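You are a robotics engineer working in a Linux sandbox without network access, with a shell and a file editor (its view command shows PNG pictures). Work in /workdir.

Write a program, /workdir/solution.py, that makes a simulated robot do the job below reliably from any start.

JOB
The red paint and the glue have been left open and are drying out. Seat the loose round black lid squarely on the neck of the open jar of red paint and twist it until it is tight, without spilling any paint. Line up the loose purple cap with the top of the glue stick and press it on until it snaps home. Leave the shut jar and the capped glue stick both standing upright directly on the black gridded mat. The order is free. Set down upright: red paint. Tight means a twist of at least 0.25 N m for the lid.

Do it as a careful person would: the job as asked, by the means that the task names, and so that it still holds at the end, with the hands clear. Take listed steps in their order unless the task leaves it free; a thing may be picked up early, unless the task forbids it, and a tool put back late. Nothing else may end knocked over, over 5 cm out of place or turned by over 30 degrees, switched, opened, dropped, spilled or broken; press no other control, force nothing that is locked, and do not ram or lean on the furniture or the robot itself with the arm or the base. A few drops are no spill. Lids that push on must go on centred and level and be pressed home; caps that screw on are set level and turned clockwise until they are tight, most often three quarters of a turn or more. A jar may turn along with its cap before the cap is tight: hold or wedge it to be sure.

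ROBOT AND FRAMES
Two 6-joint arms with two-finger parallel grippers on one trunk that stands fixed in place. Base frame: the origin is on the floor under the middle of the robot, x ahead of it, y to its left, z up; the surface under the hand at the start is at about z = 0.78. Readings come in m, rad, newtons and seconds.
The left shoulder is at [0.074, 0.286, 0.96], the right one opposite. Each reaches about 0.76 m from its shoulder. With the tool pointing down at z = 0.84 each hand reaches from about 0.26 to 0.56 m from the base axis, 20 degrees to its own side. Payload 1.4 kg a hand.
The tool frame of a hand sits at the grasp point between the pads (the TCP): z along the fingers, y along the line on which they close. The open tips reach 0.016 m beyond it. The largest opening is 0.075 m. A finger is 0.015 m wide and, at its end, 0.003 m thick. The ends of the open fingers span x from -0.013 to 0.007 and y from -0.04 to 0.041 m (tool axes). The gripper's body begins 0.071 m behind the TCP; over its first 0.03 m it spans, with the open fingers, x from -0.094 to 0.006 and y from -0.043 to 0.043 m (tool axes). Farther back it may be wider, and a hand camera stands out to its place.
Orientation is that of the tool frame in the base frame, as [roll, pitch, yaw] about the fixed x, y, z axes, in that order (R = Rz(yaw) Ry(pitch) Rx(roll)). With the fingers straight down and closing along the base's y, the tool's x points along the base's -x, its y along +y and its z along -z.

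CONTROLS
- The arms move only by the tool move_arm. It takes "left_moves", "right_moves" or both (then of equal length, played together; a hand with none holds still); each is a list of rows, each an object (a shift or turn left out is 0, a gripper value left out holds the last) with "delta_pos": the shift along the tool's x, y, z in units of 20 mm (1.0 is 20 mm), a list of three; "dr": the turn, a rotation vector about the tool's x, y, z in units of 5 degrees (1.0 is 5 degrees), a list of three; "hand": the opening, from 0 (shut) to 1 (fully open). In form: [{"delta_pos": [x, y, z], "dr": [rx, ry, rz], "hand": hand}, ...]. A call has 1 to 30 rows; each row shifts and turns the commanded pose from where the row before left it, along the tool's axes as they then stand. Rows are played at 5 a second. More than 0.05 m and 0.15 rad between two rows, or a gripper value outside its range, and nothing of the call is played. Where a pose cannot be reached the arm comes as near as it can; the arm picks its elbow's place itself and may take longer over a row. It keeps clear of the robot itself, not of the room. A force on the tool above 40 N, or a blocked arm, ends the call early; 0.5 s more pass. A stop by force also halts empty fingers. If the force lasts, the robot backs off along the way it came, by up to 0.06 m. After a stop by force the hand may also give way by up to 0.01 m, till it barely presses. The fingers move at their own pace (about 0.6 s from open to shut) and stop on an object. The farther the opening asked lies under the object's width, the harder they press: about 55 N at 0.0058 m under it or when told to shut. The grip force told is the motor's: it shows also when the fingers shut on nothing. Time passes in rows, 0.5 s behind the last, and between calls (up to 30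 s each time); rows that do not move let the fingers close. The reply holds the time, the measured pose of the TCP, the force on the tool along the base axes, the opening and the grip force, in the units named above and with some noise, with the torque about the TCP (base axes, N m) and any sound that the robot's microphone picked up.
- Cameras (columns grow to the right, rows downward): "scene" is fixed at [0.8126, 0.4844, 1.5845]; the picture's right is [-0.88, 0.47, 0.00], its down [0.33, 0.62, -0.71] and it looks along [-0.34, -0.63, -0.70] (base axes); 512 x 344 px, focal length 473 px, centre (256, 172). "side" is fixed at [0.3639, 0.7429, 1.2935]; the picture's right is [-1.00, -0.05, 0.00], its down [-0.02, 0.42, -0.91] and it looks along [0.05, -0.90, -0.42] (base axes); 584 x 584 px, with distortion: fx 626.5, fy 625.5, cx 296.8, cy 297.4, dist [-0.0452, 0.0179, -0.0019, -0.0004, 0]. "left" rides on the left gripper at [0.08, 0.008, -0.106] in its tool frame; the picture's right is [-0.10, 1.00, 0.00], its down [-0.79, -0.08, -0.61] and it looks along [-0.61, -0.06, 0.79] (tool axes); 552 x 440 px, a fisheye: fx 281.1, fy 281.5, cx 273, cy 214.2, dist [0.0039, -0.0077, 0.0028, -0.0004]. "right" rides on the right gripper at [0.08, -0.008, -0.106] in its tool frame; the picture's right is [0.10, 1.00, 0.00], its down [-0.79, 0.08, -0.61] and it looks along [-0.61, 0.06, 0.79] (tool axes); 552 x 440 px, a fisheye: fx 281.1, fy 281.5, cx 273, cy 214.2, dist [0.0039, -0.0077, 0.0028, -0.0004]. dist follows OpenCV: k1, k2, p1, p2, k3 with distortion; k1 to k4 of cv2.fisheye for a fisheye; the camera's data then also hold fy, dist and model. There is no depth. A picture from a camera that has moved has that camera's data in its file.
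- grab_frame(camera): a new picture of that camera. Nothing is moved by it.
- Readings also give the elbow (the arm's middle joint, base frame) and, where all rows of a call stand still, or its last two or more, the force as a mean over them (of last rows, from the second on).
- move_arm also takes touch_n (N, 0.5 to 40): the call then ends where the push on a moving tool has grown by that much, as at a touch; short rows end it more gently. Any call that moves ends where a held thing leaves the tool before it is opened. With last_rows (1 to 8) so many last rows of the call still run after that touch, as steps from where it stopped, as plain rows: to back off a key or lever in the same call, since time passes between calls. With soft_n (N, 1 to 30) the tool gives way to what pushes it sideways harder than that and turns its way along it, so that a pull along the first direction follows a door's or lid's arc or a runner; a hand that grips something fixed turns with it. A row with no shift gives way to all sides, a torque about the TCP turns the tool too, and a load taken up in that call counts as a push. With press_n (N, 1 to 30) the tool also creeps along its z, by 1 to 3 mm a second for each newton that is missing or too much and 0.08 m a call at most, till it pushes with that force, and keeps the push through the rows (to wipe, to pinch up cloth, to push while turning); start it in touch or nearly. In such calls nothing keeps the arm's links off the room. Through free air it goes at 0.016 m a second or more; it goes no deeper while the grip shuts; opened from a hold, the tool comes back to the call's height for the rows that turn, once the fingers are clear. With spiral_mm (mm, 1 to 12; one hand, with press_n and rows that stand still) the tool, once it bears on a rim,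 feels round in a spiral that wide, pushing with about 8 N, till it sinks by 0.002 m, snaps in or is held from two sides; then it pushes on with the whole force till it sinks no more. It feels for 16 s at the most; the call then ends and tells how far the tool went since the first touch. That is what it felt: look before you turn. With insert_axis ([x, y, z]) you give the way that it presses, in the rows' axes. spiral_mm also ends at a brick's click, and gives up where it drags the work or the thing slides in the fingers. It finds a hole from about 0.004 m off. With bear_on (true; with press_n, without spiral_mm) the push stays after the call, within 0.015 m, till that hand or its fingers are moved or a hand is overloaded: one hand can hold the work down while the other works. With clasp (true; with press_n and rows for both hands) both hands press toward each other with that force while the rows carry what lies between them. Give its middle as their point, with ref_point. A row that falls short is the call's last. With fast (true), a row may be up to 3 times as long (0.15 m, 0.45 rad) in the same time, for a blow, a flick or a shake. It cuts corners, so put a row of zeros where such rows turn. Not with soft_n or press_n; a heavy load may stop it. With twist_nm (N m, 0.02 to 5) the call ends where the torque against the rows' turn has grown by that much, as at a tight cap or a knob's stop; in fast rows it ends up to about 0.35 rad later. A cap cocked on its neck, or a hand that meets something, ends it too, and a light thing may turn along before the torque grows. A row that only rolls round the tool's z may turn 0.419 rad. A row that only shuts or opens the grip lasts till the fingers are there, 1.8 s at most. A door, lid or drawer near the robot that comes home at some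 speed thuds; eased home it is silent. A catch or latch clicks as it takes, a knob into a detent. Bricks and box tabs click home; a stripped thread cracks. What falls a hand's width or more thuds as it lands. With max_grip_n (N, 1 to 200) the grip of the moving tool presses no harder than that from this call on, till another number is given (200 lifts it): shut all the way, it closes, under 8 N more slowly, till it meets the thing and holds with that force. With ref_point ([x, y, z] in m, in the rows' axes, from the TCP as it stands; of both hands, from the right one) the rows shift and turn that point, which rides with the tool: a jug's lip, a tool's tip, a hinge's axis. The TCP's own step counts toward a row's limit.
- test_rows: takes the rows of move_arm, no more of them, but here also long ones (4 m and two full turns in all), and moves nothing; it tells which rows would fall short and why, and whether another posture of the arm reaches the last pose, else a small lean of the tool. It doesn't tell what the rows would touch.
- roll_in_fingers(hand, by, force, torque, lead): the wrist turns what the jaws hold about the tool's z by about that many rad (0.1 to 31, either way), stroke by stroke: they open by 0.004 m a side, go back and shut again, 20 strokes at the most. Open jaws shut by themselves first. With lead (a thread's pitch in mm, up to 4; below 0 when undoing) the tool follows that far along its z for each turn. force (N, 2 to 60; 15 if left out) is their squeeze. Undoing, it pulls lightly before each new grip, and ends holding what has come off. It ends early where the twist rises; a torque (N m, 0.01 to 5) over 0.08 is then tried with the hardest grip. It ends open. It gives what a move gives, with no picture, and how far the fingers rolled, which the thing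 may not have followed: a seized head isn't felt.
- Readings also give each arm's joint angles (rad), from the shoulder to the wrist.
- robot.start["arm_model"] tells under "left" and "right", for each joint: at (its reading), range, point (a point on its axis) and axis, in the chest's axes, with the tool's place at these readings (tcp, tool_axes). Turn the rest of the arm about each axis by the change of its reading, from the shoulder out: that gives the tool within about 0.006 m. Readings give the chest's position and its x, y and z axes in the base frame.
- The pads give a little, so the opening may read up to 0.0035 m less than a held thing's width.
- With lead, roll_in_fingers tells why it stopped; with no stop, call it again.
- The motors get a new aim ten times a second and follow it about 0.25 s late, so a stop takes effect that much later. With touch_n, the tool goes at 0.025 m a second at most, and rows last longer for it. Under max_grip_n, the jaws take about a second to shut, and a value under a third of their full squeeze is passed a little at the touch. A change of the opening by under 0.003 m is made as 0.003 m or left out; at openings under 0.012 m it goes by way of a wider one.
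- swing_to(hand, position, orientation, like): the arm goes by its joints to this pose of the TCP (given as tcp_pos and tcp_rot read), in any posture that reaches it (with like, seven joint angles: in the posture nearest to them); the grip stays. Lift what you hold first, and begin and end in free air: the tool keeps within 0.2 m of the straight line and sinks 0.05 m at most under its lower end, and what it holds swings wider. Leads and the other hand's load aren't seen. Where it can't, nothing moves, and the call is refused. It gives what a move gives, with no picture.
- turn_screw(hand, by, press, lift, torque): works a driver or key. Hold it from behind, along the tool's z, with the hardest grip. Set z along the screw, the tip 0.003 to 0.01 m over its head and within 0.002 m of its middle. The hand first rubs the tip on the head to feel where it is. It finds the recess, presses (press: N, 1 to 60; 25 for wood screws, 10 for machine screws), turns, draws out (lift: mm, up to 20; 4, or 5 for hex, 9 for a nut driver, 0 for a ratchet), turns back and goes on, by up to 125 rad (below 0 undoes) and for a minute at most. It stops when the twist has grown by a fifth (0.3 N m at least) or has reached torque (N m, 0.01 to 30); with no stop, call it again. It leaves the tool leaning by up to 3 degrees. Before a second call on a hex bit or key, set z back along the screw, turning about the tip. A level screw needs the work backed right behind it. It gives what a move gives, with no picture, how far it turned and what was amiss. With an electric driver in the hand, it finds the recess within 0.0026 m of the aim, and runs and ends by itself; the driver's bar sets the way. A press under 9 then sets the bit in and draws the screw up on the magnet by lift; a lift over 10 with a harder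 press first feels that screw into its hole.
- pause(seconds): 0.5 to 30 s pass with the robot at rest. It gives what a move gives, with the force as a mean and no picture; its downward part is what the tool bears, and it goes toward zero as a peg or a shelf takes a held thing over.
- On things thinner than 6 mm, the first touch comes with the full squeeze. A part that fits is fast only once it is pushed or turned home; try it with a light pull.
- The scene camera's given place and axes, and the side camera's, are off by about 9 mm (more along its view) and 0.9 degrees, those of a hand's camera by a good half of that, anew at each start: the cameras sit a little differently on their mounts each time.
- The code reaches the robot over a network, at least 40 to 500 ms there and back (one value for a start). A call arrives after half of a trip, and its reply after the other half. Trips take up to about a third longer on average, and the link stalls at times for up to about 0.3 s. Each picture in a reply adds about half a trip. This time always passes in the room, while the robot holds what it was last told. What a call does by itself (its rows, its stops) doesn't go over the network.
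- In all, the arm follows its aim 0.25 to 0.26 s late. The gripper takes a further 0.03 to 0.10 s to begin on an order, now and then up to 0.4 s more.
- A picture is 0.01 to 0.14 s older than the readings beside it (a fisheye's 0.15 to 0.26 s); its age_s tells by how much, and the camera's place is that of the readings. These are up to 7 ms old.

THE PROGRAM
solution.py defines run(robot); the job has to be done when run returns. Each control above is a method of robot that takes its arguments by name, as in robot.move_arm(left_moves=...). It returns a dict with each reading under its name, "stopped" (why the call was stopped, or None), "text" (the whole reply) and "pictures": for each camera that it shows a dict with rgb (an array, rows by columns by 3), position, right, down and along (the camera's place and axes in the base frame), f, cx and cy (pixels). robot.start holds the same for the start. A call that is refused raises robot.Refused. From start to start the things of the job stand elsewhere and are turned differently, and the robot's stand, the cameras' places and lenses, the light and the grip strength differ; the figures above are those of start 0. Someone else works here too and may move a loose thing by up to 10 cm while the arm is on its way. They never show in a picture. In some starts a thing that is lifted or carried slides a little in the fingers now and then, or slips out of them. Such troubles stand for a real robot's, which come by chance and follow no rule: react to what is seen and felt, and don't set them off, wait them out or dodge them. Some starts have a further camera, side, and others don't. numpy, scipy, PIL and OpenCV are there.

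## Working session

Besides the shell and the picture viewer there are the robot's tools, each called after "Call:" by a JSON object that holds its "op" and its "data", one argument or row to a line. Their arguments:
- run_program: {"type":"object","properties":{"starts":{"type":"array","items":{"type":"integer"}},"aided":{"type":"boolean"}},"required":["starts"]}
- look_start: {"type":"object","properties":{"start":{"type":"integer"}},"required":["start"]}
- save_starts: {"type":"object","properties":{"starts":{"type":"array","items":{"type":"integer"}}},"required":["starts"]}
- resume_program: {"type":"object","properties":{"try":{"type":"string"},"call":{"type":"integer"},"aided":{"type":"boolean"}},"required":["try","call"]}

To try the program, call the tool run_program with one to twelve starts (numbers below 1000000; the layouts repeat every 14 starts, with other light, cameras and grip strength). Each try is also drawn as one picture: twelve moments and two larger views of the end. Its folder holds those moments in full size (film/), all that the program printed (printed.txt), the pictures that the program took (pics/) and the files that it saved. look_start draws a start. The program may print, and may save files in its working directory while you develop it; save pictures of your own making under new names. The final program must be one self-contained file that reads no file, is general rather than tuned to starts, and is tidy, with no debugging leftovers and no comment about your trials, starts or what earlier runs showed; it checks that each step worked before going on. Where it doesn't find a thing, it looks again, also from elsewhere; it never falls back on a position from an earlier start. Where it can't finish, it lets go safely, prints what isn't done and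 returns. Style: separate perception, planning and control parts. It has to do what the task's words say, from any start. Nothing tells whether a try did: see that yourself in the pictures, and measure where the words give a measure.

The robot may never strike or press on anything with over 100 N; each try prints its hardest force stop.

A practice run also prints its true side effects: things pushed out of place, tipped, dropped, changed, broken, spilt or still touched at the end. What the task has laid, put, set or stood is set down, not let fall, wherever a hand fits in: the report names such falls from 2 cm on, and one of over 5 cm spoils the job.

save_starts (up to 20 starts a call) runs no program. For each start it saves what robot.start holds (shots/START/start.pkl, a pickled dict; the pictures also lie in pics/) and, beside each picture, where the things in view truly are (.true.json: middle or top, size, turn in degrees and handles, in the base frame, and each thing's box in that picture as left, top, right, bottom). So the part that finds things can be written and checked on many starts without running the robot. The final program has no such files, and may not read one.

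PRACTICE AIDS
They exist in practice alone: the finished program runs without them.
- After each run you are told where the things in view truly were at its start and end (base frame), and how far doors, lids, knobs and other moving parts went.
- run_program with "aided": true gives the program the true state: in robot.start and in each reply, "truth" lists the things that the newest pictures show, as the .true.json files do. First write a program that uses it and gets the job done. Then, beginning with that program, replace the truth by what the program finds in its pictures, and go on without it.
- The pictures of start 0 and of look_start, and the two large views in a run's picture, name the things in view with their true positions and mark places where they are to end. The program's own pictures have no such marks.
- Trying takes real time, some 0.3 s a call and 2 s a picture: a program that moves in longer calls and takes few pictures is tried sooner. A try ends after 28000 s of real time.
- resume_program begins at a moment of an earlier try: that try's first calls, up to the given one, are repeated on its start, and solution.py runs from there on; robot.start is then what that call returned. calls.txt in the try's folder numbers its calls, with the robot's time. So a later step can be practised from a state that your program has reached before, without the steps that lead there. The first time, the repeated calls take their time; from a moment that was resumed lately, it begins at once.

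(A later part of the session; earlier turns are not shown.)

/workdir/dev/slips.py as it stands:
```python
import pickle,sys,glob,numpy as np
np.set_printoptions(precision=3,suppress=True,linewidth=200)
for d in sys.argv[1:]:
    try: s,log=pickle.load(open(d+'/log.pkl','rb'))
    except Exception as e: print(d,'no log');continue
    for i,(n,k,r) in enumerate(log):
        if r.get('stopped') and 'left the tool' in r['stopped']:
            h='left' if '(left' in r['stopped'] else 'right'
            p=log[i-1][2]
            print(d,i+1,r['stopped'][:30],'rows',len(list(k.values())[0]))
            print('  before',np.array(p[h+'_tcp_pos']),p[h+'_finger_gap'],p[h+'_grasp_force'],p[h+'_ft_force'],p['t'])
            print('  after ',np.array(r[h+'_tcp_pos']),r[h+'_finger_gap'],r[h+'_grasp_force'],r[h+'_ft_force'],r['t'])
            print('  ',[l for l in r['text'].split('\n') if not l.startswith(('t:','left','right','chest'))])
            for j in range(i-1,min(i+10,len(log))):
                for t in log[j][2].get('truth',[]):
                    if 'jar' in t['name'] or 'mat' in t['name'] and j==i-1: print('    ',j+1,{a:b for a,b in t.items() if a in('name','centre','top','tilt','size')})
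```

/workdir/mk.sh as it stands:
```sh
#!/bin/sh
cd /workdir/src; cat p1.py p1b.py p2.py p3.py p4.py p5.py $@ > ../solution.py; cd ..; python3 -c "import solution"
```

```bash
cd /workdir && sed -i 's/p=log\[i-1\]\[2\]/p=[e[2] for e in log[:i] if h+"_tcp_pos" in e[2]][-1]/' dev/slips.py && python3 dev/slips.py runs/039_start77 runs/039_start1043 runs/027_start43 runs/022_start19 runs/030_start50 | cut -c1-220
```

```text
runs/039_start77 191 stopped in row 17 (left hand): rows 30
  before [ 0.333 -0.067  0.856] 0.0445 54.0 [-1.4, 1.9, -3.6] 408.1
  after  [0.441 0.021 0.864] 0.0 37.4 [-0.4, -0.1, -0.8] 413.8
   ['stopped in row 17 (left hand): the held thing left the tool; the commanded pose is now the measured one']
     190 {'name': 'brick red paint jar', 'centre': [0.327, -0.081, 0.824], 'size': [0.054, 0.054, 0.058], 'tilt': 1}
     190 {'name': 'glass craft mat', 'top': [0.645, -0.1, 0.786], 'size': [0.46, 0.31]}
     190 {'name': 'glass craft mat', 'centre': [0.645, -0.1, 0.783], 'size': [0.508, 0.356, 0.006], 'tilt': 0}
     191 {'name': 'brick red paint jar', 'centre': [0.418, 0.0, 0.809], 'size': [0.054, 0.054, 0.058], 'tilt': 0}
     192 {'name': 'brick red paint jar', 'centre': [0.418, 0.0, 0.809], 'size': [0.054, 0.054, 0.058], 'tilt': 0}
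     193 {'name': 'brick red paint jar', 'centre': [0.418, 0.0, 0.809], 'size': [0.054, 0.054, 0.058], 'tilt': 0}
     194 {'name': 'brick red paint jar', 'centre': [0.418, 0.0, 0.809], 'size': [0.054, 0.054, 0.058], 'tilt': 0}
     195 {'name': 'brick red paint jar', 'centre': [0.418, 0.0, 0.809], 'size': [0.054, 0.054, 0.058], 'tilt': 0}
     196 {'name': 'brick red paint jar', 'centre': [0.418, 0.0, 0.809], 'size': [0.054, 0.054, 0.058], 'tilt': 0}
     197 {'name': 'brick red paint jar', 'centre': [0.418, 0.0, 0.809], 'size': [0.054, 0.054, 0.058], 'tilt': 0}
     198 {'name': 'brick red paint jar', 'centre': [0.418, 0.0, 0.809], 'size': [0.054, 0.054, 0.058], 'tilt': 0}
     199 {'name': 'brick red paint jar', 'centre': [0.418, 0.0, 0.809], 'size': [0.054, 0.054, 0.058], 'tilt': 0}
     200 {'name': 'brick red paint jar', 'centre': [0.418, 0.0, 0.809], 'size': [0.054, 0.054, 0.058], 'tilt': 0}
runs/039_start1043 194 stopped in row 10 (left hand): rows 30
  before [ 0.332 -0.067  0.857] 0.0444 53.8 [-0.2, 0.7, -2.1] 358.0
  after  [ 0.363 -0.041  0.86 ] 0.0 37.4 [-0.1, -1.1, -0.2] 361.2
   ['stopped in row 10 (left hand): the held thing left the tool; the commanded pose is now the measured one']
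     193 {'name': 'brick red paint jar', 'centre': [0.327, -0.081, 0.823], 'size': [0.054, 0.054, 0.058], 'tilt': 1}
     193 {'name': 'glass craft mat', 'top': [0.645, -0.1, 0.786], 'size': [0.46, 0.31]}
     193 {'name': 'glass craft mat', 'centre': [0.645, -0.1, 0.783], 'size': [0.508, 0.356, 0.006], 'tilt': 0}
     194 {'name': 'brick red paint jar', 'centre': [0.347, -0.064, 0.809], 'size': [0.054, 0.054, 0.058], 'tilt': 0}
     195 {'name': 'brick red paint jar', 'centre': [0.347, -0.064, 0.809], 'size': [0.054, 0.054, 0.058], 'tilt': 0}
     196 {'name': 'brick red paint jar', 'centre': [0.347, -0.064, 0.809], 'size': [0.054, 0.054, 0.058], 'tilt': 0}
     197 {'name': 'brick red paint jar', 'centre': [0.347, -0.064, 0.809], 'size': [0.054, 0.054, 0.058], 'tilt': 0}
     198 {'name': 'brick red paint jar', 'centre': [0.347, -0.064, 0.809], 'size': [0.054, 0.054, 0.058], 'tilt': 0}
     199 {'name': 'brick red paint jar', 'centre': [0.347, -0.064, 0.809], 'size': [0.054, 0.054, 0.058], 'tilt': 0}
     200 {'name': 'brick red paint jar', 'centre': [0.347, -0.064, 0.809], 'size': [0.054, 0.054, 0.058], 'tilt': 0}
     201 {'name': 'brick red paint jar', 'centre': [0.347, -0.064, 0.809], 'size': [0.054, 0.054, 0.058], 'tilt': 0}
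     202 {'name': 'brick red paint jar', 'centre': [0.347, -0.064, 0.809], 'size': [0.054, 0.054, 0.058], 'tilt': 0}
     203 {'name': 'brick red paint jar', 'centre': [0.347, -0.064, 0.809], 'size': [0.054, 0.054, 0.058], 'tilt': 0}
runs/039_start1043 220 stopped in row 10 (left hand): rows 29
  before [ 0.349 -0.048  0.856] 0.0442 53.9 [0.0, -0.7, -3.0] 413.6
  after  [ 0.387 -0.02   0.859] 0.0 40.2 [1.1, 0.2, -0.5] 417.4
   ['stopped in row 10 (left hand): the held thing left the tool; the commanded pose is now the measured one']
     219 {'name': 'brick red paint jar', 'centre': [0.344, -0.061, 0.823], 'size': [0.054, 0.054, 0.058], 'tilt': 1}
     219 {'name': 'glass craft mat', 'top': [0.645, -0.1, 0.786], 'size': [0.46, 0.31]}
     219 {'name': 'glass craft mat', 'centre': [0.645, -0.1, 0.783], 'size': [0.508, 0.356, 0.006], 'tilt': 0}
     220 {'name': 'brick red paint jar', 'centre': [0.366, -0.045, 0.809], 'size': [0.054, 0.054, 0.058], 'tilt': 0}
     221 {'name': 'brick red paint jar', 'centre': [0.366, -0.045, 0.809], 'size': [0.054, 0.054, 0.058], 'tilt': 0}
     222 {'name': 'brick red paint jar', 'centre': [0.366, -0.045, 0.809], 'size': [0.054, 0.054, 0.058], 'tilt': 0}
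     223 {'name': 'brick red paint jar', 'centre': [0.366, -0.045, 0.809], 'size': [0.054, 0.054, 0.058], 'tilt': 0}
     224 {'name': 'brick red paint jar', 'centre': [0.366, -0.045, 0.809], 'size': [0.054, 0.054, 0.058], 'tilt': 0}
     225 {'name': 'brick red paint jar', 'centre': [0.366, -0.045, 0.809], 'size': [0.054, 0.054, 0.058], 'tilt': 0}
     226 {'name': 'brick red paint jar', 'centre': [0.366, -0.045, 0.809], 'size': [0.054, 0.054, 0.058], 'tilt': 0}
     227 {'name': 'brick red paint jar', 'centre': [0.366, -0.045, 0.809], 'size': [0.054, 0.054, 0.058], 'tilt': 0}
     228 {'name': 'brick red paint jar', 'centre': [0.366, -0.045, 0.809], 'size': [0.054, 0.054, 0.058], 'tilt': 0}
     229 {'name': 'brick red paint jar', 'centre': [0.366, -0.045, 0.809], 'size': [0.054, 0.054, 0.058], 'tilt': 0}
runs/027_start43 197 stopped in row 11 (left hand): rows 24
  before [ 0.41  -0.009  0.861] 0.0442 57.8 [0.6, -0.1, -3.8] 361.1
  after  [0.465 0.044 0.869] 0.0 43.7 [-1.1, 0.1, 0.2] 364.5
   ['stopped in row 11 (left hand): the held thing left the tool; the commanded pose is now the measured one']
     196 {'name': 'brick red paint jar', 'centre': [0.407, -0.01, 0.822], 'size': [0.054, 0.054, 0.058], 'tilt': 1}
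     196 {'name': 'glass craft mat', 'top': [0.645, -0.05, 0.786], 'size': [0.46, 0.31]}
     196 {'name': 'glass craft mat', 'centre': [0.645, -0.05, 0.783], 'size': [0.508, 0.356, 0.006], 'tilt': 0}
     197 {'name': 'brick red paint jar', 'centre': [0.437, 0.026, 0.809], 'size': [0.054, 0.054, 0.058], 'tilt': 0}
     198 {'name': 'brick red paint jar', 'centre': [0.437, 0.026, 0.809], 'size': [0.054, 0.054, 0.058], 'tilt': 0}
     199 {'name': 'brick red paint jar', 'centre': [0.437, 0.026, 0.809], 'size': [0.054, 0.054, 0.058], 'tilt': 0}
     200 {'name': 'brick red paint jar', 'centre': [0.437, 0.026, 0.809], 'size': [0.054, 0.054, 0.058], 'tilt': 0}
     201 {'name': 'brick red paint jar', 'centre': [0.437, 0.026, 0.809], 'size': [0.054, 0.054, 0.058], 'tilt': 0}
     202 {'name': 'brick red paint jar', 'centre': [0.437, 0.026, 0.809], 'size': [0.054, 0.054, 0.058], 'tilt': 0}
     203 {'name': 'brick red paint jar', 'centre': [0.437, 0.026, 0.809], 'size': [0.054, 0.054, 0.058], 'tilt': 0}
     204 {'name': 'brick red paint jar', 'centre': [0.437, 0.026, 0.809], 'size': [0.054, 0.054, 0.058], 'tilt': 0}
     205 {'name': 'brick red paint jar', 'centre': [0.437, 0.026, 0.809], 'size': [0.054, 0.054, 0.058], 'tilt': 0}
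     206 {'name': 'brick red paint jar', 'centre': [0.437, 0.026, 0.809], 'size': [0.054, 0.054, 0.058], 'tilt': 0}
runs/022_start19 266 stopped in row 14 (left hand): rows 24
  before [0.416 0.02  0.862] 0.0443 53.9 [0.2, -1.0, -2.9] 560.7
  after  [0.529 0.068 0.872] 0.0 37.1 [-0.4, -0.9, -0.5] 565.4
   ['stopped in row 14 (left hand): the held thing left the tool; the commanded pose is now the measured one']
     265 {'name': 'brick red paint jar', 'centre': [0.417, 0.019, 0.823], 'size': [0.054, 0.054, 0.058], 'tilt': 1}
     265 {'name': 'glass craft mat', 'top': [0.695, -0.1, 0.786], 'size': [0.46, 0.31]}
     265 {'name': 'glass craft mat', 'centre': [0.695, -0.1, 0.783], 'size': [0.508, 0.356, 0.006], 'tilt': 0}
     266 {'name': 'brick red paint jar', 'centre': [0.5, 0.061, 0.812], 'size': [0.054, 0.054, 0.058], 'tilt': 12}
     267 {'name': 'brick red paint jar', 'centre': [0.5, 0.061, 0.812], 'size': [0.054, 0.054, 0.058], 'tilt': 12}
     268 {'name': 'brick red paint jar', 'centre': [0.5, 0.061, 0.812], 'size': [0.054, 0.054, 0.058], 'tilt': 12}
     269 {'name': 'brick red paint jar', 'centre': [0.5, 0.061, 0.812], 'size': [0.054, 0.054, 0.058], 'tilt': 12}
     270 {'name': 'brick red paint jar', 'centre': [0.5, 0.061, 0.812], 'size': [0.054, 0.054, 0.058], 'tilt': 12}
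     271 {'name': 'brick red paint jar', 'centre': [0.5, 0.061, 0.812], 'size': [0.054, 0.054, 0.058], 'tilt': 12}
     272 {'name': 'brick red paint jar', 'centre': [0.5, 0.061, 0.812], 'size': [0.054, 0.054, 0.058], 'tilt': 12}
     273 {'name': 'brick red paint jar', 'centre': [0.5, 0.061, 0.812], 'size': [0.054, 0.054, 0.058], 'tilt': 12}
     274 {'name': 'brick red paint jar', 'centre': [0.5, 0.061, 0.812], 'size': [0.054, 0.054, 0.058], 'tilt': 12}
     275 {'name': 'brick red paint jar', 'centre': [0.5, 0.061, 0.812], 'size': [0.054, 0.054, 0.058], 'tilt': 12}
runs/030_start50 210 stopped in row 7 (left hand):  rows 7
  before [0.353 0.045 0.853] 0.044 55.1 [-0.1, 1.0, 0.8] 391.4
  after  [0.351 0.047 0.871] 0.0 42.4 [0.4, 0.0, -0.5] 394.3
   ['stopped in row 7 (left hand): the held thing left the tool; the commanded pose is now the measured one']
     209 {'name': 'brick red paint jar', 'centre': [0.356, 0.052, 0.809], 'size': [0.054, 0.054, 0.058], 'tilt': 0}
     209 {'name': 'glass craft mat', 'top': [0.695, -0.05, 0.786], 'size': [0.46, 0.31]}
     209 {'name': 'glass craft mat', 'centre': [0.695, -0.05, 0.783], 'size': [0.508, 0.356, 0.006], 'tilt': 0}
     210 {'name': 'brick red paint jar', 'centre': [0.354, 0.057, 0.809], 'size': [0.054, 0.054, 0.058], 'tilt': 0}
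     211 {'name': 'brick red paint jar', 'centre': [0.354, 0.057, 0.809], 'size': [0.054, 0.054, 0.058], 'tilt': 0}
     212 {'name': 'brick red paint jar', 'centre': [0.354, 0.057, 0.809], 'size': [0.054, 0.054, 0.058], 'tilt': 0}
     213 {'name': 'brick red paint jar', 'centre': [0.354, 0.057, 0.809], 'size': [0.054, 0.054, 0.058], 'tilt': 0}
     214 {'name': 'brick red paint jar', 'centre': [0.354, 0.057, 0.809], 'size': [0.054, 0.054, 0.058], 'tilt': 0}
     215 {'name': 'brick red paint jar', 'centre': [0.354, 0.057, 0.809], 'size': [0.054, 0.054, 0.058], 'tilt': 0}
     216 {'name': 'brick red paint jar', 'centre': [0.354, 0.057, 0.809], 'size': [0.054, 0.054, 0.058], 'tilt': 0}
     217 {'name': 'brick red paint jar', 'centre': [0.354, 0.057, 0.809], 'size': [0.054, 0.054, 0.058], 'tilt': 0}
     218 {'name': 'brick red paint jar', 'centre': [0.354, 0.057, 0.809], 'size': [0.054, 0.054, 0.058], 'tilt': 0}
     219 {'name': 'brick red paint jar', 'centre': [0.354, 0.057, 0.809], 'size': [0.054, 0.054, 0.058], 'tilt': 0}
```

```bash
cd /workdir && ./mk.sh && grep -nE "open\(|pickle|truth" solution.py; awk 'length>120' solution.py | wc -l; wc -l solution.py; md5sum solution.py; cp solution.py dev/final_candidate.py
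```

```text
0
2079 solution.py
625fcadf33041170c4d07c9c152abdd4  solution.py
```

Call:
{"op": "run_program", "data": {
  "starts": [79,80,81,82,83,84,85,86,87,88,89,90],
  "aided": false
}}

```text
start 79: the program ran to its end; ended at 354 s after 197 calls; force stops 0; side effects: none; picture: runs/040_start79/film.png
truly, at the start (base frame, m): brick red paint jar middle [0.45, 0.078, 0.809], turned 96.0 degrees; glass craft mat top [0.695, -0.05, 0.786], turned -90.0 degrees; glue stick middle [0.473, -0.186, 0.82], turned -60.0 degrees; glue stick cap middle [0.43, -0.2, 0.793], turned -90.0 degrees; brown crayon twist knob middle [0.547, -0.194, 0.794], turned to 1260.0 degrees (shut 0.0, open 1260.0); brown crayon middle [0.579, -0.154, 0.794], turned -129.0 degrees; blank grey board middle [0.565, 0.43, 0.781], turned -93.0 degrees; brown crayon stick middle [0.613, -0.112, 0.794], slid to 0.028 (shut 0.0, open 0.028); paste spreader middle [0.575, 0.55, 0.784], turned -12.0 degrees; lid middle [0.43, 0.15, 0.786], turned -90.0 degrees; glazed brick panel middle [0.575, 0.28, 0.782], turned -85.0 degrees; wet paste panel middle [0.57, -0.375, 0.782], turned -96.0 degrees; brown crayon cap middle [0.68, -0.24, 0.806], turned -90.0 degrees
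truly, at the end (base frame, m): brick red paint jar middle [0.585, 0.133, 0.815], turned 53.0 degrees; glass craft mat top [0.695, -0.05, 0.786], turned -90.0 degrees; glue stick middle [0.593, -0.247, 0.826], turned -70.0 degrees; blank grey board middle [0.565, 0.43, 0.781], turned -93.0 degrees; wet paste panel middle [0.57, -0.375, 0.782], turned -96.0 degrees; glue stick cap middle [0.593, -0.247, 0.862], turned -100.0 degrees; paste spreader middle [0.575, 0.55, 0.784], turned -12.0 degrees; glazed brick panel middle [0.575, 0.28, 0.782], turned -85.0 degrees; brown crayon twist knob middle [0.547, -0.194, 0.794], turned to 1260.0 degrees (shut 0.0, open 1260.0); heat tool switch middle [0.645, -0.591, 0.84], slid to -0.0 (shut 0.0, open 0.014); blank grey board middle [0.655, 0.435, 0.781], turned -86.0 degrees; heat tool middle [0.649, -0.574, 0.807], turned -102.0 degrees; lid middle [0.585, 0.133, 0.841], turned -5.0 degrees; brown crayon middle [0.579, -0.154, 0.794], turned -129.0 degrees; backing board middle [0.67, 0.295, 0.781], turned -94.0 degrees; brown crayon cap middle [0.68, -0.24, 0.806], turned -90.0 degrees
truly, parts that move: brown crayon twist knob turns from 0 (shut) to 1260 (open) degrees: 1260 at the start, 1260 to 1260 on the way, 1260 at the end; brown crayon stick slides from 0 (shut) to 28 (open) mm: 28 at the start, 28 to 28 on the way, 28 at the end; heat tool switch slides from 0 (shut) to 14 (open) mm: -0 at the start, -0 to -0 on the way, -0 at the end; white crayon twist knob turns from 0 (shut) to 1260 (open) degrees: 630 at the start, 630 to 630 on the way, 630 at the end; black crayon twist knob turns from 0 (shut) to 1260 (open) degrees: 630 at the start, 630 to 630 on the way, 630 at the end
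Done: jar and glue stick are shut and stand on the mat.

start 80: the program ran to its end; ended at 458 s after 212 calls; force stops 0; side effects: none; picture: runs/040_start80/film.png
truly, at the start (base frame, m): brick red paint jar middle [0.439, -0.016, 0.809], turned -107.0 degrees; glass craft mat top [0.695, 0.0, 0.786], turned -90.0 degrees; glue stick middle [0.479, -0.13, 0.82], turned -132.0 degrees; glue stick cap middle [0.43, -0.15, 0.793], turned -90.0 degrees; lid middle [0.43, 0.2, 0.786], turned -90.0 degrees; brown crayon twist knob middle [0.547, -0.144, 0.794], turned to 1260.0 degrees (shut 0.0, open 1260.0); brown crayon middle [0.579, -0.104, 0.794], turned -129.0 degrees; brown crayon stick middle [0.613, -0.062, 0.794], slid to 0.028 (shut 0.0, open 0.028)
truly, at the end (base frame, m): brick red paint jar middle [0.586, 0.153, 0.815], turned -134.0 degrees; glass craft mat top [0.695, 0.0, 0.786], turned -90.0 degrees; glue stick middle [0.591, -0.197, 0.826], turned -144.0 degrees; blank grey board middle [0.565, 0.48, 0.781], turned -93.0 degrees; wet paste panel middle [0.57, -0.325, 0.782], turned -96.0 degrees; glazed brick panel middle [0.575, 0.33, 0.782], turned -85.0 degrees; heat tool switch middle [0.645, -0.541, 0.84], slid to -0.0 (shut 0.0, open 0.014); glue stick cap middle [0.591, -0.197, 0.862], turned -102.0 degrees; paste spreader middle [0.575, 0.6, 0.784], turned -12.0 degrees; heat tool middle [0.649, -0.524, 0.807], turned -102.0 degrees; blank grey board middle [0.655, 0.485, 0.781], turned -86.0 degrees; lid middle [0.586, 0.153, 0.842], turned -47.0 degrees; backing board middle [0.67, 0.345, 0.781], turned -94.0 degrees; brown crayon twist knob middle [0.547, -0.144, 0.794], turned to 1260.0 degrees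 (shut 0.0, open 1260.0)
truly, parts that move: brown crayon twist knob turns from 0 (shut) to 1260 (open) degrees: 1260 at the start, 1260 to 1260 on the way, 1260 at the end; brown crayon stick slides from 0 (shut) to 28 (open) mm: 28 at the start, 28 to 28 on the way, 28 at the end; heat tool switch slides from 0 (shut) to 14 (open) mm: -0 at the start, -0 to -0 on the way, -0 at the end; white crayon twist knob turns from 0 (shut) to 1260 (open) degrees: 630 at the start, 630 to 630 on the way, 630 at the end; black crayon twist knob turns from 0 (shut) to 1260 (open) degrees: 630 at the start, 630 to 630 on the way, 630 at the end
Done: jar and glue stick are shut and stand on the mat.

start 81: the program ran to its end; ended at 389 s after 202 calls; force stops 0; side effects: none; picture: runs/040_start81/film.png
truly, at the start (base frame, m): brick red paint jar middle [0.41, -0.037, 0.809], turned 153.0 degrees; glass craft mat top [0.695, -0.05, 0.786], turned -90.0 degrees; glue stick middle [0.43, -0.14, 0.82], turned -38.0 degrees; glue stick cap middle [0.43, -0.2, 0.793], turned -90.0 degrees; lid middle [0.43, 0.15, 0.786], turned -90.0 degrees; brown crayon twist knob middle [0.547, -0.194, 0.794], turned to 1260.0 degrees (shut 0.0, open 1260.0); brown crayon middle [0.579, -0.154, 0.794], turned -129.0 degrees; brown crayon stick middle [0.613, -0.112, 0.794], slid to 0.028 (shut 0.0, open 0.028); wet paste panel middle [0.57, -0.375, 0.782], turned -96.0 degrees; glazed brick panel middle [0.575, 0.28, 0.782], turned -85.0 degrees
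truly, at the end (base frame, m): brick red paint jar middle [0.584, 0.114, 0.815], turned 124.0 degrees; glass craft mat top [0.695, -0.05, 0.786], turned -90.0 degrees; glue stick middle [0.563, -0.252, 0.826], turned -56.0 degrees; glue stick cap middle [0.563, -0.252, 0.862], turned -25.0 degrees; blank grey board middle [0.565, 0.43, 0.781], turned -93.0 degrees; wet paste panel middle [0.57, -0.375, 0.782], turned -96.0 degrees; paste spreader middle [0.575, 0.55, 0.784], turned -12.0 degrees; glazed brick panel middle [0.575, 0.28, 0.782], turned -85.0 degrees; brown crayon twist knob middle [0.547, -0.194, 0.794], turned to 1260.0 degrees (shut 0.0, open 1260.0); heat tool switch middle [0.645, -0.591, 0.84], slid to -0.0 (shut 0.0, open 0.014); blank grey board middle [0.655, 0.435, 0.781], turned -86.0 degrees; heat tool middle [0.649, -0.574, 0.807], turned -102.0 degrees; brown crayon middle [0.579, -0.154, 0.794], turned -129.0 degrees; backing board middle [0.67, 0.295, 0.781], turned -94.0 degrees; lid middle [0.584, 0.114, 0.842], turned -45.0 degrees; brown crayon cap middle [0.68, -0.24, 0.806], turned -90.0 degrees
truly, parts that move: brown crayon twist knob turns from 0 (shut) to 1260 (open) degrees: 1260 at the start, 1260 to 1260 on the way, 1260 at the end; brown crayon stick slides from 0 (shut) to 28 (open) mm: 28 at the start, 28 to 28 on the way, 28 at the end; heat tool switch slides from 0 (shut) to 14 (open) mm: -0 at the start, -0 to -0 on the way, -0 at the end; white crayon twist knob turns from 0 (shut) to 1260 (open) degrees: 630 at the start, 630 to 630 on the way, 630 at the end; black crayon twist knob turns from 0 (shut) to 1260 (open) degrees: 630 at the start, 630 to 630 on the way, 630 at the end
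Done: jar and glue stick are shut and stand on the mat.

start 82: the program ran to its end; ended at 415 s after 215 calls; force stops 0; side effects: none; picture: runs/040_start82/film.png
truly, at the start (base frame, m): brick red paint jar middle [0.326, 0.137, 0.809], turned 9.0 degrees; glass craft mat top [0.695, 0.0, 0.786], turned -90.0 degrees; glue stick middle [0.415, 0.014, 0.82], turned 38.0 degrees; lid middle [0.43, 0.2, 0.786], turned -90.0 degrees; glue stick cap middle [0.43, -0.15, 0.793], turned -90.0 degrees; brown crayon twist knob middle [0.547, -0.144, 0.794], turned to 1260.0 degrees (shut 0.0, open 1260.0); brown crayon middle [0.579, -0.104, 0.794], turned -129.0 degrees; glazed brick panel middle [0.575, 0.33, 0.782], turned -85.0 degrees; brown crayon stick middle [0.613, -0.062, 0.794], slid to 0.028 (shut 0.0, open 0.028)
truly, at the end (base frame, m): brick red paint jar middle [0.585, 0.058, 0.815], turned -38.0 degrees; glass craft mat top [0.695, 0.0, 0.786], turned -90.0 degrees; glue stick middle [0.563, 0.17, 0.826], turned 62.0 degrees; blank grey board middle [0.565, 0.48, 0.781], turned -93.0 degrees; glazed brick panel middle [0.575, 0.33, 0.782], turned -85.0 degrees; wet paste panel middle [0.57, -0.325, 0.782], turned -96.0 degrees; glue stick cap middle [0.563, 0.17, 0.862], turned -48.0 degrees; heat tool switch middle [0.645, -0.541, 0.84], slid to -0.0 (shut 0.0, open 0.014); heat tool middle [0.649, -0.524, 0.807], turned -102.0 degrees; paste spreader middle [0.575, 0.6, 0.784], turned -12.0 degrees; blank grey board middle [0.655, 0.485, 0.781], turned -86.0 degrees; backing board middle [0.67, 0.345, 0.781], turned -94.0 degrees; brown crayon twist knob middle [0.547, -0.144, 0.794], turned to 1260.0 degrees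 (shut 0.0, open 1260.0)
truly, parts that move: brown crayon twist knob turns from 0 (shut) to 1260 (open) degrees: 1260 at the start, 1260 to 1260 on the way, 1260 at the end; brown crayon stick slides from 0 (shut) to 28 (open) mm: 28 at the start, 28 to 28 on the way, 28 at the end; heat tool switch slides from 0 (shut) to 14 (open) mm: -0 at the start, -0 to -0 on the way, -0 at the end; white crayon twist knob turns from 0 (shut) to 1260 (open) degrees: 630 at the start, 630 to 630 on the way, 630 at the end; black crayon twist knob turns from 0 (shut) to 1260 (open) degrees: 630 at the start, 630 to 630 on the way, 630 at the end
Done: jar and glue stick are shut and stand on the mat.

start 83: the program ran to its end; ended at 397 s after 212 calls; force stops 0; side effects: none; picture: runs/040_start83/film.png
truly, at the start (base frame, m): brick red paint jar middle [0.413, -0.018, 0.809], turned 45.0 degrees; glass craft mat top [0.695, -0.05, 0.786], turned -90.0 degrees; glue stick middle [0.421, -0.136, 0.82], turned 106.0 degrees; glue stick cap middle [0.43, -0.2, 0.793], turned -90.0 degrees; lid middle [0.43, 0.15, 0.786], turned -90.0 degrees; brown crayon twist knob middle [0.547, -0.194, 0.794], turned to 1260.0 degrees (shut 0.0, open 1260.0); brown crayon middle [0.579, -0.154, 0.794], turned -129.0 degrees; brown crayon stick middle [0.613, -0.112, 0.794], slid to 0.028 (shut 0.0, open 0.028); wet paste panel middle [0.57, -0.375, 0.782], turned -96.0 degrees; glazed brick panel middle [0.575, 0.28, 0.782], turned -85.0 degrees; brown crayon cap middle [0.68, -0.24, 0.806], turned -90.0 degrees
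truly, at the end (base frame, m): brick red paint jar middle [0.587, 0.123, 0.815], turned 11.0 degrees; glass craft mat top [0.695, -0.05, 0.786], turned -90.0 degrees; glue stick middle [0.592, -0.247, 0.826], turned 87.0 degrees; blank grey board middle [0.565, 0.43, 0.781], turned -93.0 degrees; wet paste panel middle [0.57, -0.375, 0.782], turned -96.0 degrees; glue stick cap middle [0.592, -0.247, 0.862], turned -39.0 degrees; paste spreader middle [0.575, 0.55, 0.784], turned -12.0 degrees; glazed brick panel middle [0.575, 0.28, 0.782], turned -85.0 degrees; heat tool switch middle [0.645, -0.591, 0.84], slid to -0.0 (shut 0.0, open 0.014); brown crayon twist knob middle [0.547, -0.194, 0.794], turned to 1260.0 degrees (shut 0.0, open 1260.0); blank grey board middle [0.655, 0.435, 0.781], turned -86.0 degrees; heat tool middle [0.649, -0.574, 0.807], turned -102.0 degrees; lid middle [0.587, 0.123, 0.842], turned -53.0 degrees; backing board middle [0.67, 0.295, 0.781], turned -94.0 degrees; brown crayon middle [0.579, -0.154, 0.794], turned -129.0 degrees; brown crayon cap middle [0.68, -0.24, 0.806], turned -90.0 degrees
truly, parts that move: brown crayon twist knob turns from 0 (shut) to 1260 (open) degrees: 1260 at the start, 1260 to 1260 on the way, 1260 at the end; brown crayon stick slides from 0 (shut) to 28 (open) mm: 28 at the start, 28 to 28 on the way, 28 at the end; heat tool switch slides from 0 (shut) to 14 (open) mm: -0 at the start, -0 to -0 on the way, -0 at the end; white crayon twist knob turns from 0 (shut) to 1260 (open) degrees: 630 at the start, 630 to 630 on the way, 630 at the end; black crayon twist knob turns from 0 (shut) to 1260 (open) degrees: 630 at the start, 630 to 630 on the way, 630 at the end
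Done: jar and glue stick are shut and stand on the mat.

start 84: the program ran to its end; ended at 417 s after 213 calls; force stops 0; side effects: none; picture: runs/040_start84/film.png
truly, at the start (base frame, m): brick red paint jar middle [0.373, -0.089, 0.809], turned 8.0 degrees; glass craft mat top [0.695, -0.1, 0.786], turned -90.0 degrees; glue stick middle [0.354, -0.172, 0.82], turned 173.0 degrees; glue stick cap middle [0.43, -0.25, 0.793], turned -90.0 degrees; lid middle [0.43, 0.1, 0.786], turned -90.0 degrees; brown crayon twist knob middle [0.547, -0.244, 0.794], turned to 1260.0 degrees (shut 0.0, open 1260.0); brown crayon middle [0.579, -0.204, 0.794], turned -129.0 degrees; brown crayon stick middle [0.613, -0.162, 0.794], slid to 0.028 (shut 0.0, open 0.028); wet paste panel middle [0.57, -0.425, 0.782], turned -96.0 degrees; brown crayon cap middle [0.68, -0.29, 0.806], turned -90.0 degrees; glazed brick panel middle [0.575, 0.23, 0.782], turned -85.0 degrees
truly, at the end (base frame, m): brick red paint jar middle [0.579, 0.091, 0.815], turned -18.0 degrees; glass craft mat top [0.695, -0.1, 0.786], turned -90.0 degrees; glue stick middle [0.569, -0.11, 0.826], turned 171.0 degrees; wet paste panel middle [0.57, -0.425, 0.782], turned -96.0 degrees; blank grey board middle [0.565, 0.38, 0.781], turned -93.0 degrees; paste spreader middle [0.575, 0.5, 0.784], turned -12.0 degrees; brown crayon twist knob middle [0.547, -0.244, 0.794], turned to 1260.0 degrees (shut 0.0, open 1260.0); glazed brick panel middle [0.575, 0.23, 0.782], turned -85.0 degrees; brown crayon middle [0.579, -0.204, 0.794], turned -129.0 degrees; blank grey board middle [0.655, 0.385, 0.781], turned -86.0 degrees; glue stick cap middle [0.569, -0.11, 0.862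], turned -75.0 degrees; heat tool switch middle [0.645, -0.641, 0.84], slid to -0.0 (shut 0.0, open 0.014); brown crayon cap middle [0.68, -0.29, 0.806], turned -90.0 degrees; heat tool middle [0.649, -0.624, 0.807], turned -102.0 degrees; brown crayon stick middle [0.613, -0.162, 0.794], slid to 0.028 (shut 0.0, open 0.028); backing board middle [0.67, 0.245, 0.781], turned -94.0 degrees
truly, parts that move: brown crayon twist knob turns from 0 (shut) to 1260 (open) degrees: 1260 at the start, 1260 to 1260 on the way, 1260 at the end; brown crayon stick slides from 0 (shut) to 28 (open) mm: 28 at the start, 28 to 28 on the way, 28 at the end; heat tool switch slides from 0 (shut) to 14 (open) mm: -0 at the start, -0 to -0 on the way, -0 at the end; white crayon twist knob turns from 0 (shut) to 1260 (open) degrees: 630 at the start, 630 to 630 on the way, 630 at the end; press crank turns from -10 (shut) to 739 (open) degrees: 0 at the start, 0 to 0 on the way, 0 at the end; black crayon twist knob turns from 0 (shut) to 1260 (open) degrees: 630 at the start, 630 to 630 on the way, 630 at the end
Done: jar and glue stick are shut and stand on the mat.

start 85: the program ran to its end; ended at 385 s after 201 calls; force stops 0; side effects: none; picture: runs/040_start85/film.png
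truly, at the start (base frame, m): brick red paint jar middle [0.403, -0.006, 0.809], turned 116.0 degrees; glass craft mat top [0.645, -0.05, 0.786], turned -90.0 degrees; glue stick middle [0.426, -0.149, 0.82], turned -133.0 degrees; glue stick cap middle [0.38, -0.2, 0.793], turned -90.0 degrees; lid middle [0.38, 0.15, 0.786], turned -90.0 degrees; brown crayon twist knob middle [0.497, -0.194, 0.794], turned to 1260.0 degrees (shut 0.0, open 1260.0); brown crayon middle [0.529, -0.154, 0.794], turned -129.0 degrees; brown crayon stick middle [0.563, -0.112, 0.794], slid to 0.028 (shut 0.0, open 0.028); wet paste panel middle [0.52, -0.375, 0.782], turned -96.0 degrees; brown crayon cap middle [0.63, -0.24, 0.806], turned -90.0 degrees; glazed brick panel middle [0.525, 0.28, 0.782], turned -85.0 degrees
truly, at the end (base frame, m): brick red paint jar middle [0.529, -0.031, 0.815], turned 49.0 degrees; glass craft mat top [0.645, -0.05, 0.786], turned -90.0 degrees; glue stick middle [0.543, -0.251, 0.826], turned -149.0 degrees; blank grey board middle [0.515, 0.43, 0.781], turned -93.0 degrees; glue stick cap middle [0.543, -0.251, 0.862], turned -131.0 degrees; wet paste panel middle [0.52, -0.375, 0.782], turned -96.0 degrees; paste spreader middle [0.525, 0.55, 0.784], turned -12.0 degrees; glazed brick panel middle [0.525, 0.28, 0.782], turned -85.0 degrees; heat tool switch middle [0.595, -0.591, 0.84], slid to -0.0 (shut 0.0, open 0.014); brown crayon twist knob middle [0.497, -0.194, 0.794], turned to 1260.0 degrees (shut 0.0, open 1260.0); blank grey board middle [0.605, 0.435, 0.781], turned -86.0 degrees; heat tool middle [0.599, -0.574, 0.807], turned -102.0 degrees; backing board middle [0.62, 0.295, 0.781], turned -94.0 degrees; brown crayon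 cap middle [0.63, -0.24, 0.806], turned -90.0 degrees; brown crayon middle [0.529, -0.154, 0.794], turned -129.0 degrees; press crank middle [0.715, 0.607, 0.92], turned to 0.0 degrees (shut -10.0, open 739.0)
truly, parts that move: brown crayon twist knob turns from 0 (shut) to 1260 (open) degrees: 1260 at the start, 1260 to 1260 on the way, 1260 at the end; brown crayon stick slides from 0 (shut) to 28 (open) mm: 28 at the start, 28 to 28 on the way, 28 at the end; heat tool switch slides from 0 (shut) to 14 (open) mm: -0 at the start, -0 to -0 on the way, -0 at the end; press crank turns from -10 (shut) to 739 (open) degrees: 0 at the start, 0 to 0 on the way, 0 at the end
Done: jar and glue stick are shut and stand on the mat.

start 86: the program ran to its end; ended at 576 s after 277 calls; force stops 0; side effects: none; picture: runs/040_start86/film.png
truly, at the start (base frame, m): brick red paint jar middle [0.353, 0.047, 0.809], turned -171.0 degrees; glass craft mat top [0.695, -0.05, 0.786], turned -90.0 degrees; glue stick middle [0.423, -0.16, 0.82], turned 68.0 degrees; glue stick cap middle [0.43, -0.2, 0.793], turned -90.0 degrees; lid middle [0.43, 0.15, 0.786], turned -90.0 degrees; brown crayon twist knob middle [0.547, -0.194, 0.794], turned to 1260.0 degrees (shut 0.0, open 1260.0); brown crayon middle [0.579, -0.154, 0.794], turned -129.0 degrees; brown crayon stick middle [0.613, -0.112, 0.794], slid to 0.028 (shut 0.0, open 0.028); wet paste panel middle [0.57, -0.375, 0.782], turned -96.0 degrees; glazed brick panel middle [0.575, 0.28, 0.782], turned -85.0 degrees; brown crayon cap middle [0.68, -0.24, 0.806], turned -90.0 degrees
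truly, at the end (base frame, m): brick red paint jar middle [0.577, 0.141, 0.815], turned 159.0 degrees; glass craft mat top [0.695, -0.05, 0.786], turned -90.0 degrees; glue stick middle [0.569, -0.248, 0.826], turned 52.0 degrees; glue stick cap middle [0.569, -0.248, 0.862], turned -175.0 degrees; blank grey board middle [0.565, 0.43, 0.781], turned -93.0 degrees; wet paste panel middle [0.57, -0.375, 0.782], turned -96.0 degrees; paste spreader middle [0.575, 0.55, 0.784], turned -12.0 degrees; glazed brick panel middle [0.575, 0.28, 0.782], turned -85.0 degrees; brown crayon twist knob middle [0.547, -0.194, 0.794], turned to 1260.0 degrees (shut 0.0, open 1260.0); heat tool switch middle [0.645, -0.591, 0.84], slid to -0.0 (shut 0.0, open 0.014); blank grey board middle [0.655, 0.435, 0.781], turned -86.0 degrees; lid middle [0.577, 0.141, 0.841], turned -49.0 degrees; heat tool middle [0.649, -0.574, 0.807], turned -102.0 degrees; backing board middle [0.67, 0.295, 0.781], turned -94.0 degrees; brown crayon middle [0.579, -0.154, 0.794], turned -129.0 degrees; brown crayon cap middle [0.68, -0.24, 0.806], turned -90.0 degrees
truly, parts that move: brown crayon twist knob turns from 0 (shut) to 1260 (open) degrees: 1260 at the start, 1260 to 1260 on the way, 1260 at the end; brown crayon stick slides from 0 (shut) to 28 (open) mm: 28 at the start, 28 to 28 on the way, 28 at the end; heat tool switch slides from 0 (shut) to 14 (open) mm: -0 at the start, -0 to -0 on the way, -0 at the end; white crayon twist knob turns from 0 (shut) to 1260 (open) degrees: 630 at the start, 630 to 630 on the way, 630 at the end; black crayon twist knob turns from 0 (shut) to 1260 (open) degrees: 630 at the start, 630 to 630 on the way, 630 at the end
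Done: jar and glue stick are shut and stand on the mat.

start 87: the program ran to its end; ended at 385 s after 197 calls; force stops 0; side effects: none; picture: runs/040_start87/film.png
truly, at the start (base frame, m): brick red paint jar middle [0.337, -0.041, 0.809], turned -170.0 degrees; glass craft mat top [0.645, -0.05, 0.786], turned -90.0 degrees; glue stick middle [0.375, -0.126, 0.82], turned 72.0 degrees; glue stick cap middle [0.38, -0.2, 0.793], turned -90.0 degrees; lid middle [0.38, 0.15, 0.786], turned -90.0 degrees; brown crayon twist knob middle [0.497, -0.194, 0.794], turned to 1260.0 degrees (shut 0.0, open 1260.0); brown crayon middle [0.529, -0.154, 0.794], turned -129.0 degrees; brown crayon stick middle [0.563, -0.112, 0.794], slid to 0.028 (shut 0.0, open 0.028); wet paste panel middle [0.52, -0.375, 0.782], turned -96.0 degrees; brown crayon cap middle [0.63, -0.24, 0.806], turned -90.0 degrees; glazed brick panel middle [0.525, 0.28, 0.782], turned -85.0 degrees
truly, at the end (base frame, m): brick red paint jar middle [0.534, 0.129, 0.815], turned 169.0 degrees; glass craft mat top [0.645, -0.05, 0.786], turned -90.0 degrees; glue stick middle [0.513, -0.081, 0.826], turned 69.0 degrees; blank grey board middle [0.515, 0.43, 0.781], turned -93.0 degrees; wet paste panel middle [0.52, -0.375, 0.782], turned -96.0 degrees; paste spreader middle [0.525, 0.55, 0.784], turned -12.0 degrees; glazed brick panel middle [0.525, 0.28, 0.782], turned -85.0 degrees; heat tool switch middle [0.595, -0.591, 0.84], slid to -0.0 (shut 0.0, open 0.014); blank grey board middle [0.605, 0.435, 0.781], turned -86.0 degrees; brown crayon twist knob middle [0.497, -0.194, 0.794], turned to 1260.0 degrees (shut 0.0, open 1260.0); heat tool middle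 [0.599, -0.574, 0.807], turned -102.0 degrees; backing board middle [0.62, 0.295, 0.781], turned -94.0 degrees; lid middle [0.534, 0.129, 0.842], turned -41.0 degrees; brown crayon cap middle [0.63, -0.24, 0.806], turned -90.0 degrees; brown crayon middle [0.529, -0.154, 0.794], turned -129.0 degrees; glue stick cap middle [0.513, -0.081, 0.862], turned -37.0 degrees
truly, parts that move: brown crayon twist knob turns from 0 (shut) to 1260 (open) degrees: 1260 at the start, 1260 to 1260 on the way, 1260 at the end; brown crayon stick slides from 0 (shut) to 28 (open) mm: 28 at the start, 28 to 28 on the way, 28 at the end; heat tool switch slides from 0 (shut) to 14 (open) mm: -0 at the start, -0 to -0 on the way, -0 at the end; press crank turns from -10 (shut) to 739 (open) degrees: 0 at the start, 0 to 0 on the way, 0 at the end; red crayon twist knob turns from 0 (shut) to 1260 (open) degrees: 630 at the start, 630 to 630 on the way, 630 at the end; white crayon twist knob turns from 0 (shut) to 1260 (open) degrees: 630 at the start, 630 to 630 on the way, 630 at the end; black crayon twist knob turns from 0 (shut) to 1260 (open) degrees: 630 at the start, 630 to 630 on the way, 630 at the end
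Done: jar and glue stick are shut and stand on the mat.

start 88: the program ran to its end; ended at 416 s after 232 calls; force stops 0; side effects: none; picture: runs/040_start88/film.png
truly, at the start (base frame, m): brick red paint jar middle [0.471, -0.02, 0.809], turned -17.0 degrees; glass craft mat top [0.695, -0.05, 0.786], turned -90.0 degrees; glue stick middle [0.382, 0.002, 0.82], turned 47.0 degrees; lid middle [0.43, 0.15, 0.786], turned -90.0 degrees; glue stick cap middle [0.43, -0.2, 0.793], turned -90.0 degrees; brown crayon twist knob middle [0.547, -0.194, 0.794], turned to 1260.0 degrees (shut 0.0, open 1260.0); brown crayon middle [0.579, -0.154, 0.794], turned -129.0 degrees; glazed brick panel middle [0.575, 0.28, 0.782], turned -85.0 degrees; brown crayon stick middle [0.613, -0.112, 0.794], slid to 0.028 (shut 0.0, open 0.028); wet paste panel middle [0.57, -0.375, 0.782], turned -96.0 degrees
truly, at the end (base frame, m): brick red paint jar middle [0.58, 0.034, 0.815], turned -64.0 degrees; glass craft mat top [0.695, -0.05, 0.786], turned -90.0 degrees; glue stick middle [0.57, 0.144, 0.826], turned 72.0 degrees; blank grey board middle [0.565, 0.43, 0.781], turned -93.0 degrees; wet paste panel middle [0.57, -0.375, 0.782], turned -96.0 degrees; paste spreader middle [0.575, 0.55, 0.784], turned -12.0 degrees; glazed brick panel middle [0.575, 0.28, 0.782], turned -85.0 degrees; heat tool switch middle [0.645, -0.591, 0.84], slid to -0.0 (shut 0.0, open 0.014); brown crayon twist knob middle [0.547, -0.194, 0.794], turned to 1260.0 degrees (shut 0.0, open 1260.0); glue stick cap middle [0.57, 0.144, 0.862], turned -37.0 degrees; blank grey board middle [0.655, 0.435, 0.781], turned -86.0 degrees; heat tool middle [0.649,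 -0.574, 0.807], turned -102.0 degrees; backing board middle [0.67, 0.295, 0.781], turned -94.0 degrees; brown crayon middle [0.579, -0.154, 0.794], turned -129.0 degrees; brown crayon cap middle [0.68, -0.24, 0.806], turned -90.0 degrees
truly, parts that move: brown crayon twist knob turns from 0 (shut) to 1260 (open) degrees: 1260 at the start, 1260 to 1260 on the way, 1260 at the end; brown crayon stick slides from 0 (shut) to 28 (open) mm: 28 at the start, 28 to 28 on the way, 28 at the end; heat tool switch slides from 0 (shut) to 14 (open) mm: -0 at the start, -0 to -0 on the way, -0 at the end; white crayon twist knob turns from 0 (shut) to 1260 (open) degrees: 630 at the start, 630 to 630 on the way, 630 at the end; black crayon twist knob turns from 0 (shut) to 1260 (open) degrees: 630 at the start, 630 to 630 on the way, 630 at the end
Done: jar and glue stick are shut and stand on the mat.

start 89: the program ran to its end; ended at 365 s after 207 calls; force stops 0; side effects: none; picture: runs/040_start89/film.png
truly, at the start (base frame, m): brick red paint jar middle [0.426, 0.023, 0.809], turned -143.0 degrees; glass craft mat top [0.695, -0.1, 0.786], turned -90.0 degrees; glue stick middle [0.364, -0.158, 0.82], turned -145.0 degrees; glue stick cap middle [0.43, -0.25, 0.793], turned -90.0 degrees; brown crayon twist knob middle [0.547, -0.244, 0.794], turned to 1260.0 degrees (shut 0.0, open 1260.0); brown crayon middle [0.579, -0.204, 0.794], turned -129.0 degrees; blank grey board middle [0.565, 0.38, 0.781], turned -93.0 degrees; brown crayon stick middle [0.613, -0.162, 0.794], slid to 0.028 (shut 0.0, open 0.028); paste spreader middle [0.575, 0.5, 0.784], turned -12.0 degrees; wet paste panel middle [0.57, -0.425, 0.782], turned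 -96.0 degrees; brown crayon cap middle [0.68, -0.29, 0.806], turned -90.0 degrees; glazed brick panel middle [0.575, 0.23, 0.782], turned -85.0 degrees; lid middle [0.43, 0.1, 0.786], turned -90.0 degrees; blank grey board middle [0.655, 0.385, 0.781], turned -86.0 degrees
truly, at the end (base frame, m): brick red paint jar middle [0.58, 0.083, 0.815], turned 179.0 degrees; glass craft mat top [0.695, -0.1, 0.786], turned -90.0 degrees; glue stick middle [0.568, -0.303, 0.826], turned -170.0 degrees; glue stick cap middle [0.568, -0.303, 0.862], turned -98.0 degrees; wet paste panel middle [0.57, -0.425, 0.782], turned -96.0 degrees; blank grey board middle [0.565, 0.38, 0.781], turned -93.0 degrees; paste spreader middle [0.575, 0.5, 0.784], turned -12.0 degrees; brown crayon twist knob middle [0.547, -0.244, 0.794], turned to 1260.0 degrees (shut 0.0, open 1260.0); glazed brick panel middle [0.575, 0.23, 0.782], turned -85.0 degrees; brown crayon middle [0.579, -0.204, 0.794], turned -129.0 degrees; blank grey board middle [0.655, 0.385, 0.781], turned -86.0 degrees; brown crayon cap middle [0.68, -0.29, 0.806], turned -90.0 degrees; heat tool switch middle [0.645, -0.641, 0.84], slid to -0.0 (shut 0.0, open 0.014); heat tool middle [0.649, -0.624, 0.807], turned -102.0 degrees; brown crayon stick middle [0.613, -0.162, 0.794], slid to 0.028 (shut 0.0, open 0.028); backing board middle [0.67, 0.245, 0.781], turned -94.0 degrees
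truly, parts that move: brown crayon twist knob turns from 0 (shut) to 1260 (open) degrees: 1260 at the start, 1260 to 1260 on the way, 1260 at the end; brown crayon stick slides from 0 (shut) to 28 (open) mm: 28 at the start, 28 to 28 on the way, 28 at the end; heat tool switch slides from 0 (shut) to 14 (open) mm: -0 at the start, -0 to -0 on the way, -0 at the end; white crayon twist knob turns from 0 (shut) to 1260 (open) degrees: 630 at the start, 630 to 630 on the way, 630 at the end; black crayon twist knob turns from 0 (shut) to 1260 (open) degrees: 630 at the start, 630 to 630 on the way, 630 at the end
Done: jar and glue stick are shut and stand on the mat.

start 90: the program ran to its end; ended at 427 s after 217 calls; force stops 0; side effects: none; picture: runs/040_start90/film.png
truly, at the start (base frame, m): brick red paint jar middle [0.412, 0.118, 0.809], turned -66.0 degrees; glass craft mat top [0.745, 0.0, 0.786], turned -90.0 degrees; glue stick middle [0.451, 0.011, 0.82], turned 53.0 degrees; lid middle [0.48, 0.2, 0.786], turned -90.0 degrees; glue stick cap middle [0.48, -0.15, 0.793], turned -90.0 degrees; brown crayon twist knob middle [0.597, -0.144, 0.794], turned to 1260.0 degrees (shut 0.0, open 1260.0); brown crayon middle [0.629, -0.104, 0.794], turned -129.0 degrees; glazed brick panel middle [0.625, 0.33, 0.782], turned -85.0 degrees
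truly, at the end (base frame, m): brick red paint jar middle [0.627, 0.059, 0.815], turned -116.0 degrees; glass craft mat top [0.745, 0.0, 0.786], turned -90.0 degrees; glue stick middle [0.621, 0.167, 0.826], turned 77.0 degrees; blank grey board middle [0.615, 0.48, 0.781], turned -93.0 degrees; glazed brick panel middle [0.625, 0.33, 0.782], turned -85.0 degrees; wet paste panel middle [0.62, -0.325, 0.782], turned -96.0 degrees; glue stick cap middle [0.621, 0.167, 0.862], turned -47.0 degrees; heat tool switch middle [0.695, -0.541, 0.84], slid to -0.0 (shut 0.0, open 0.014); paste spreader middle [0.625, 0.6, 0.784], turned -12.0 degrees; heat tool middle [0.699, -0.524, 0.807], turned -102.0 degrees; blank grey board middle [0.705, 0.485, 0.781], turned -86.0 degrees; brown crayon twist knob middle [0.597, -0.144, 0.794], turned to 1260.0 degrees (shut 0.0, open 1260.0)
truly, parts that move: brown crayon twist knob turns from 0 (shut) to 1260 (open) degrees: 1260 at the start, 1260 to 1260 on the way, 1260 at the end; heat tool switch slides from 0 (shut) to 14 (open) mm: -0 at the start, -0 to -0 on the way, -0 at the end; brown crayon stick slides from 0 (shut) to 28 (open) mm: 28 at the start, 28 to 28 on the way, 28 at the end; white crayon twist knob turns from 0 (shut) to 1260 (open) degrees: 630 at the start, 630 to 630 on the way, 630 at the end; black crayon twist knob turns from 0 (shut) to 1260 (open) degrees: 630 at the start, 630 to 630 on the way, 630 at the end
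Done: jar and glue stick are shut and stand on the mat.
```

```bash
cd /workdir && cat dev/ends.py; python3 dev/ends.py 040; ls runs/040_start86 runs/040_start86/film
```

```text
"""ends.py run : the last film moment of each try, cropped round the mat"""
import sys,glob,cv2,numpy as np
ims=[]
for d in sorted(glob.glob('/workdir/runs/%s_start*'%sys.argv[1]),key=lambda s:int(s.split('start')[1])):
    im=cv2.imread(sorted(glob.glob(d+'/film/*.png'))[-1]);h,w=im.shape[:2]
    im=cv2.resize(im[int(.3*h):,int(.05*w):int(.62*w)],(400,330),interpolation=cv2.INTER_CUBIC)
    cv2.putText(im,d.split('_')[-1],(5,20),0,.6,(0,255,255),2);ims.append(im)
while len(ims)%4: ims.append(ims[0]*0)
cv2.imwrite('/workdir/pics/ends.png',np.vstack([np.hstack(ims[i:i+4]) for i in range(0,len(ims),4)]))
runs/040_start86:
calls.txt
film
film.png
pics
printed.txt
solution.py

runs/040_start86/film:
00_0s.png
01_29s.png
02_67s.png
03_94s.png
04_121s.png
05_153s.png
06_193s.png
07_245s.png
08_309s.png
09_387s.png
10_488s.png
11_576s.png
```

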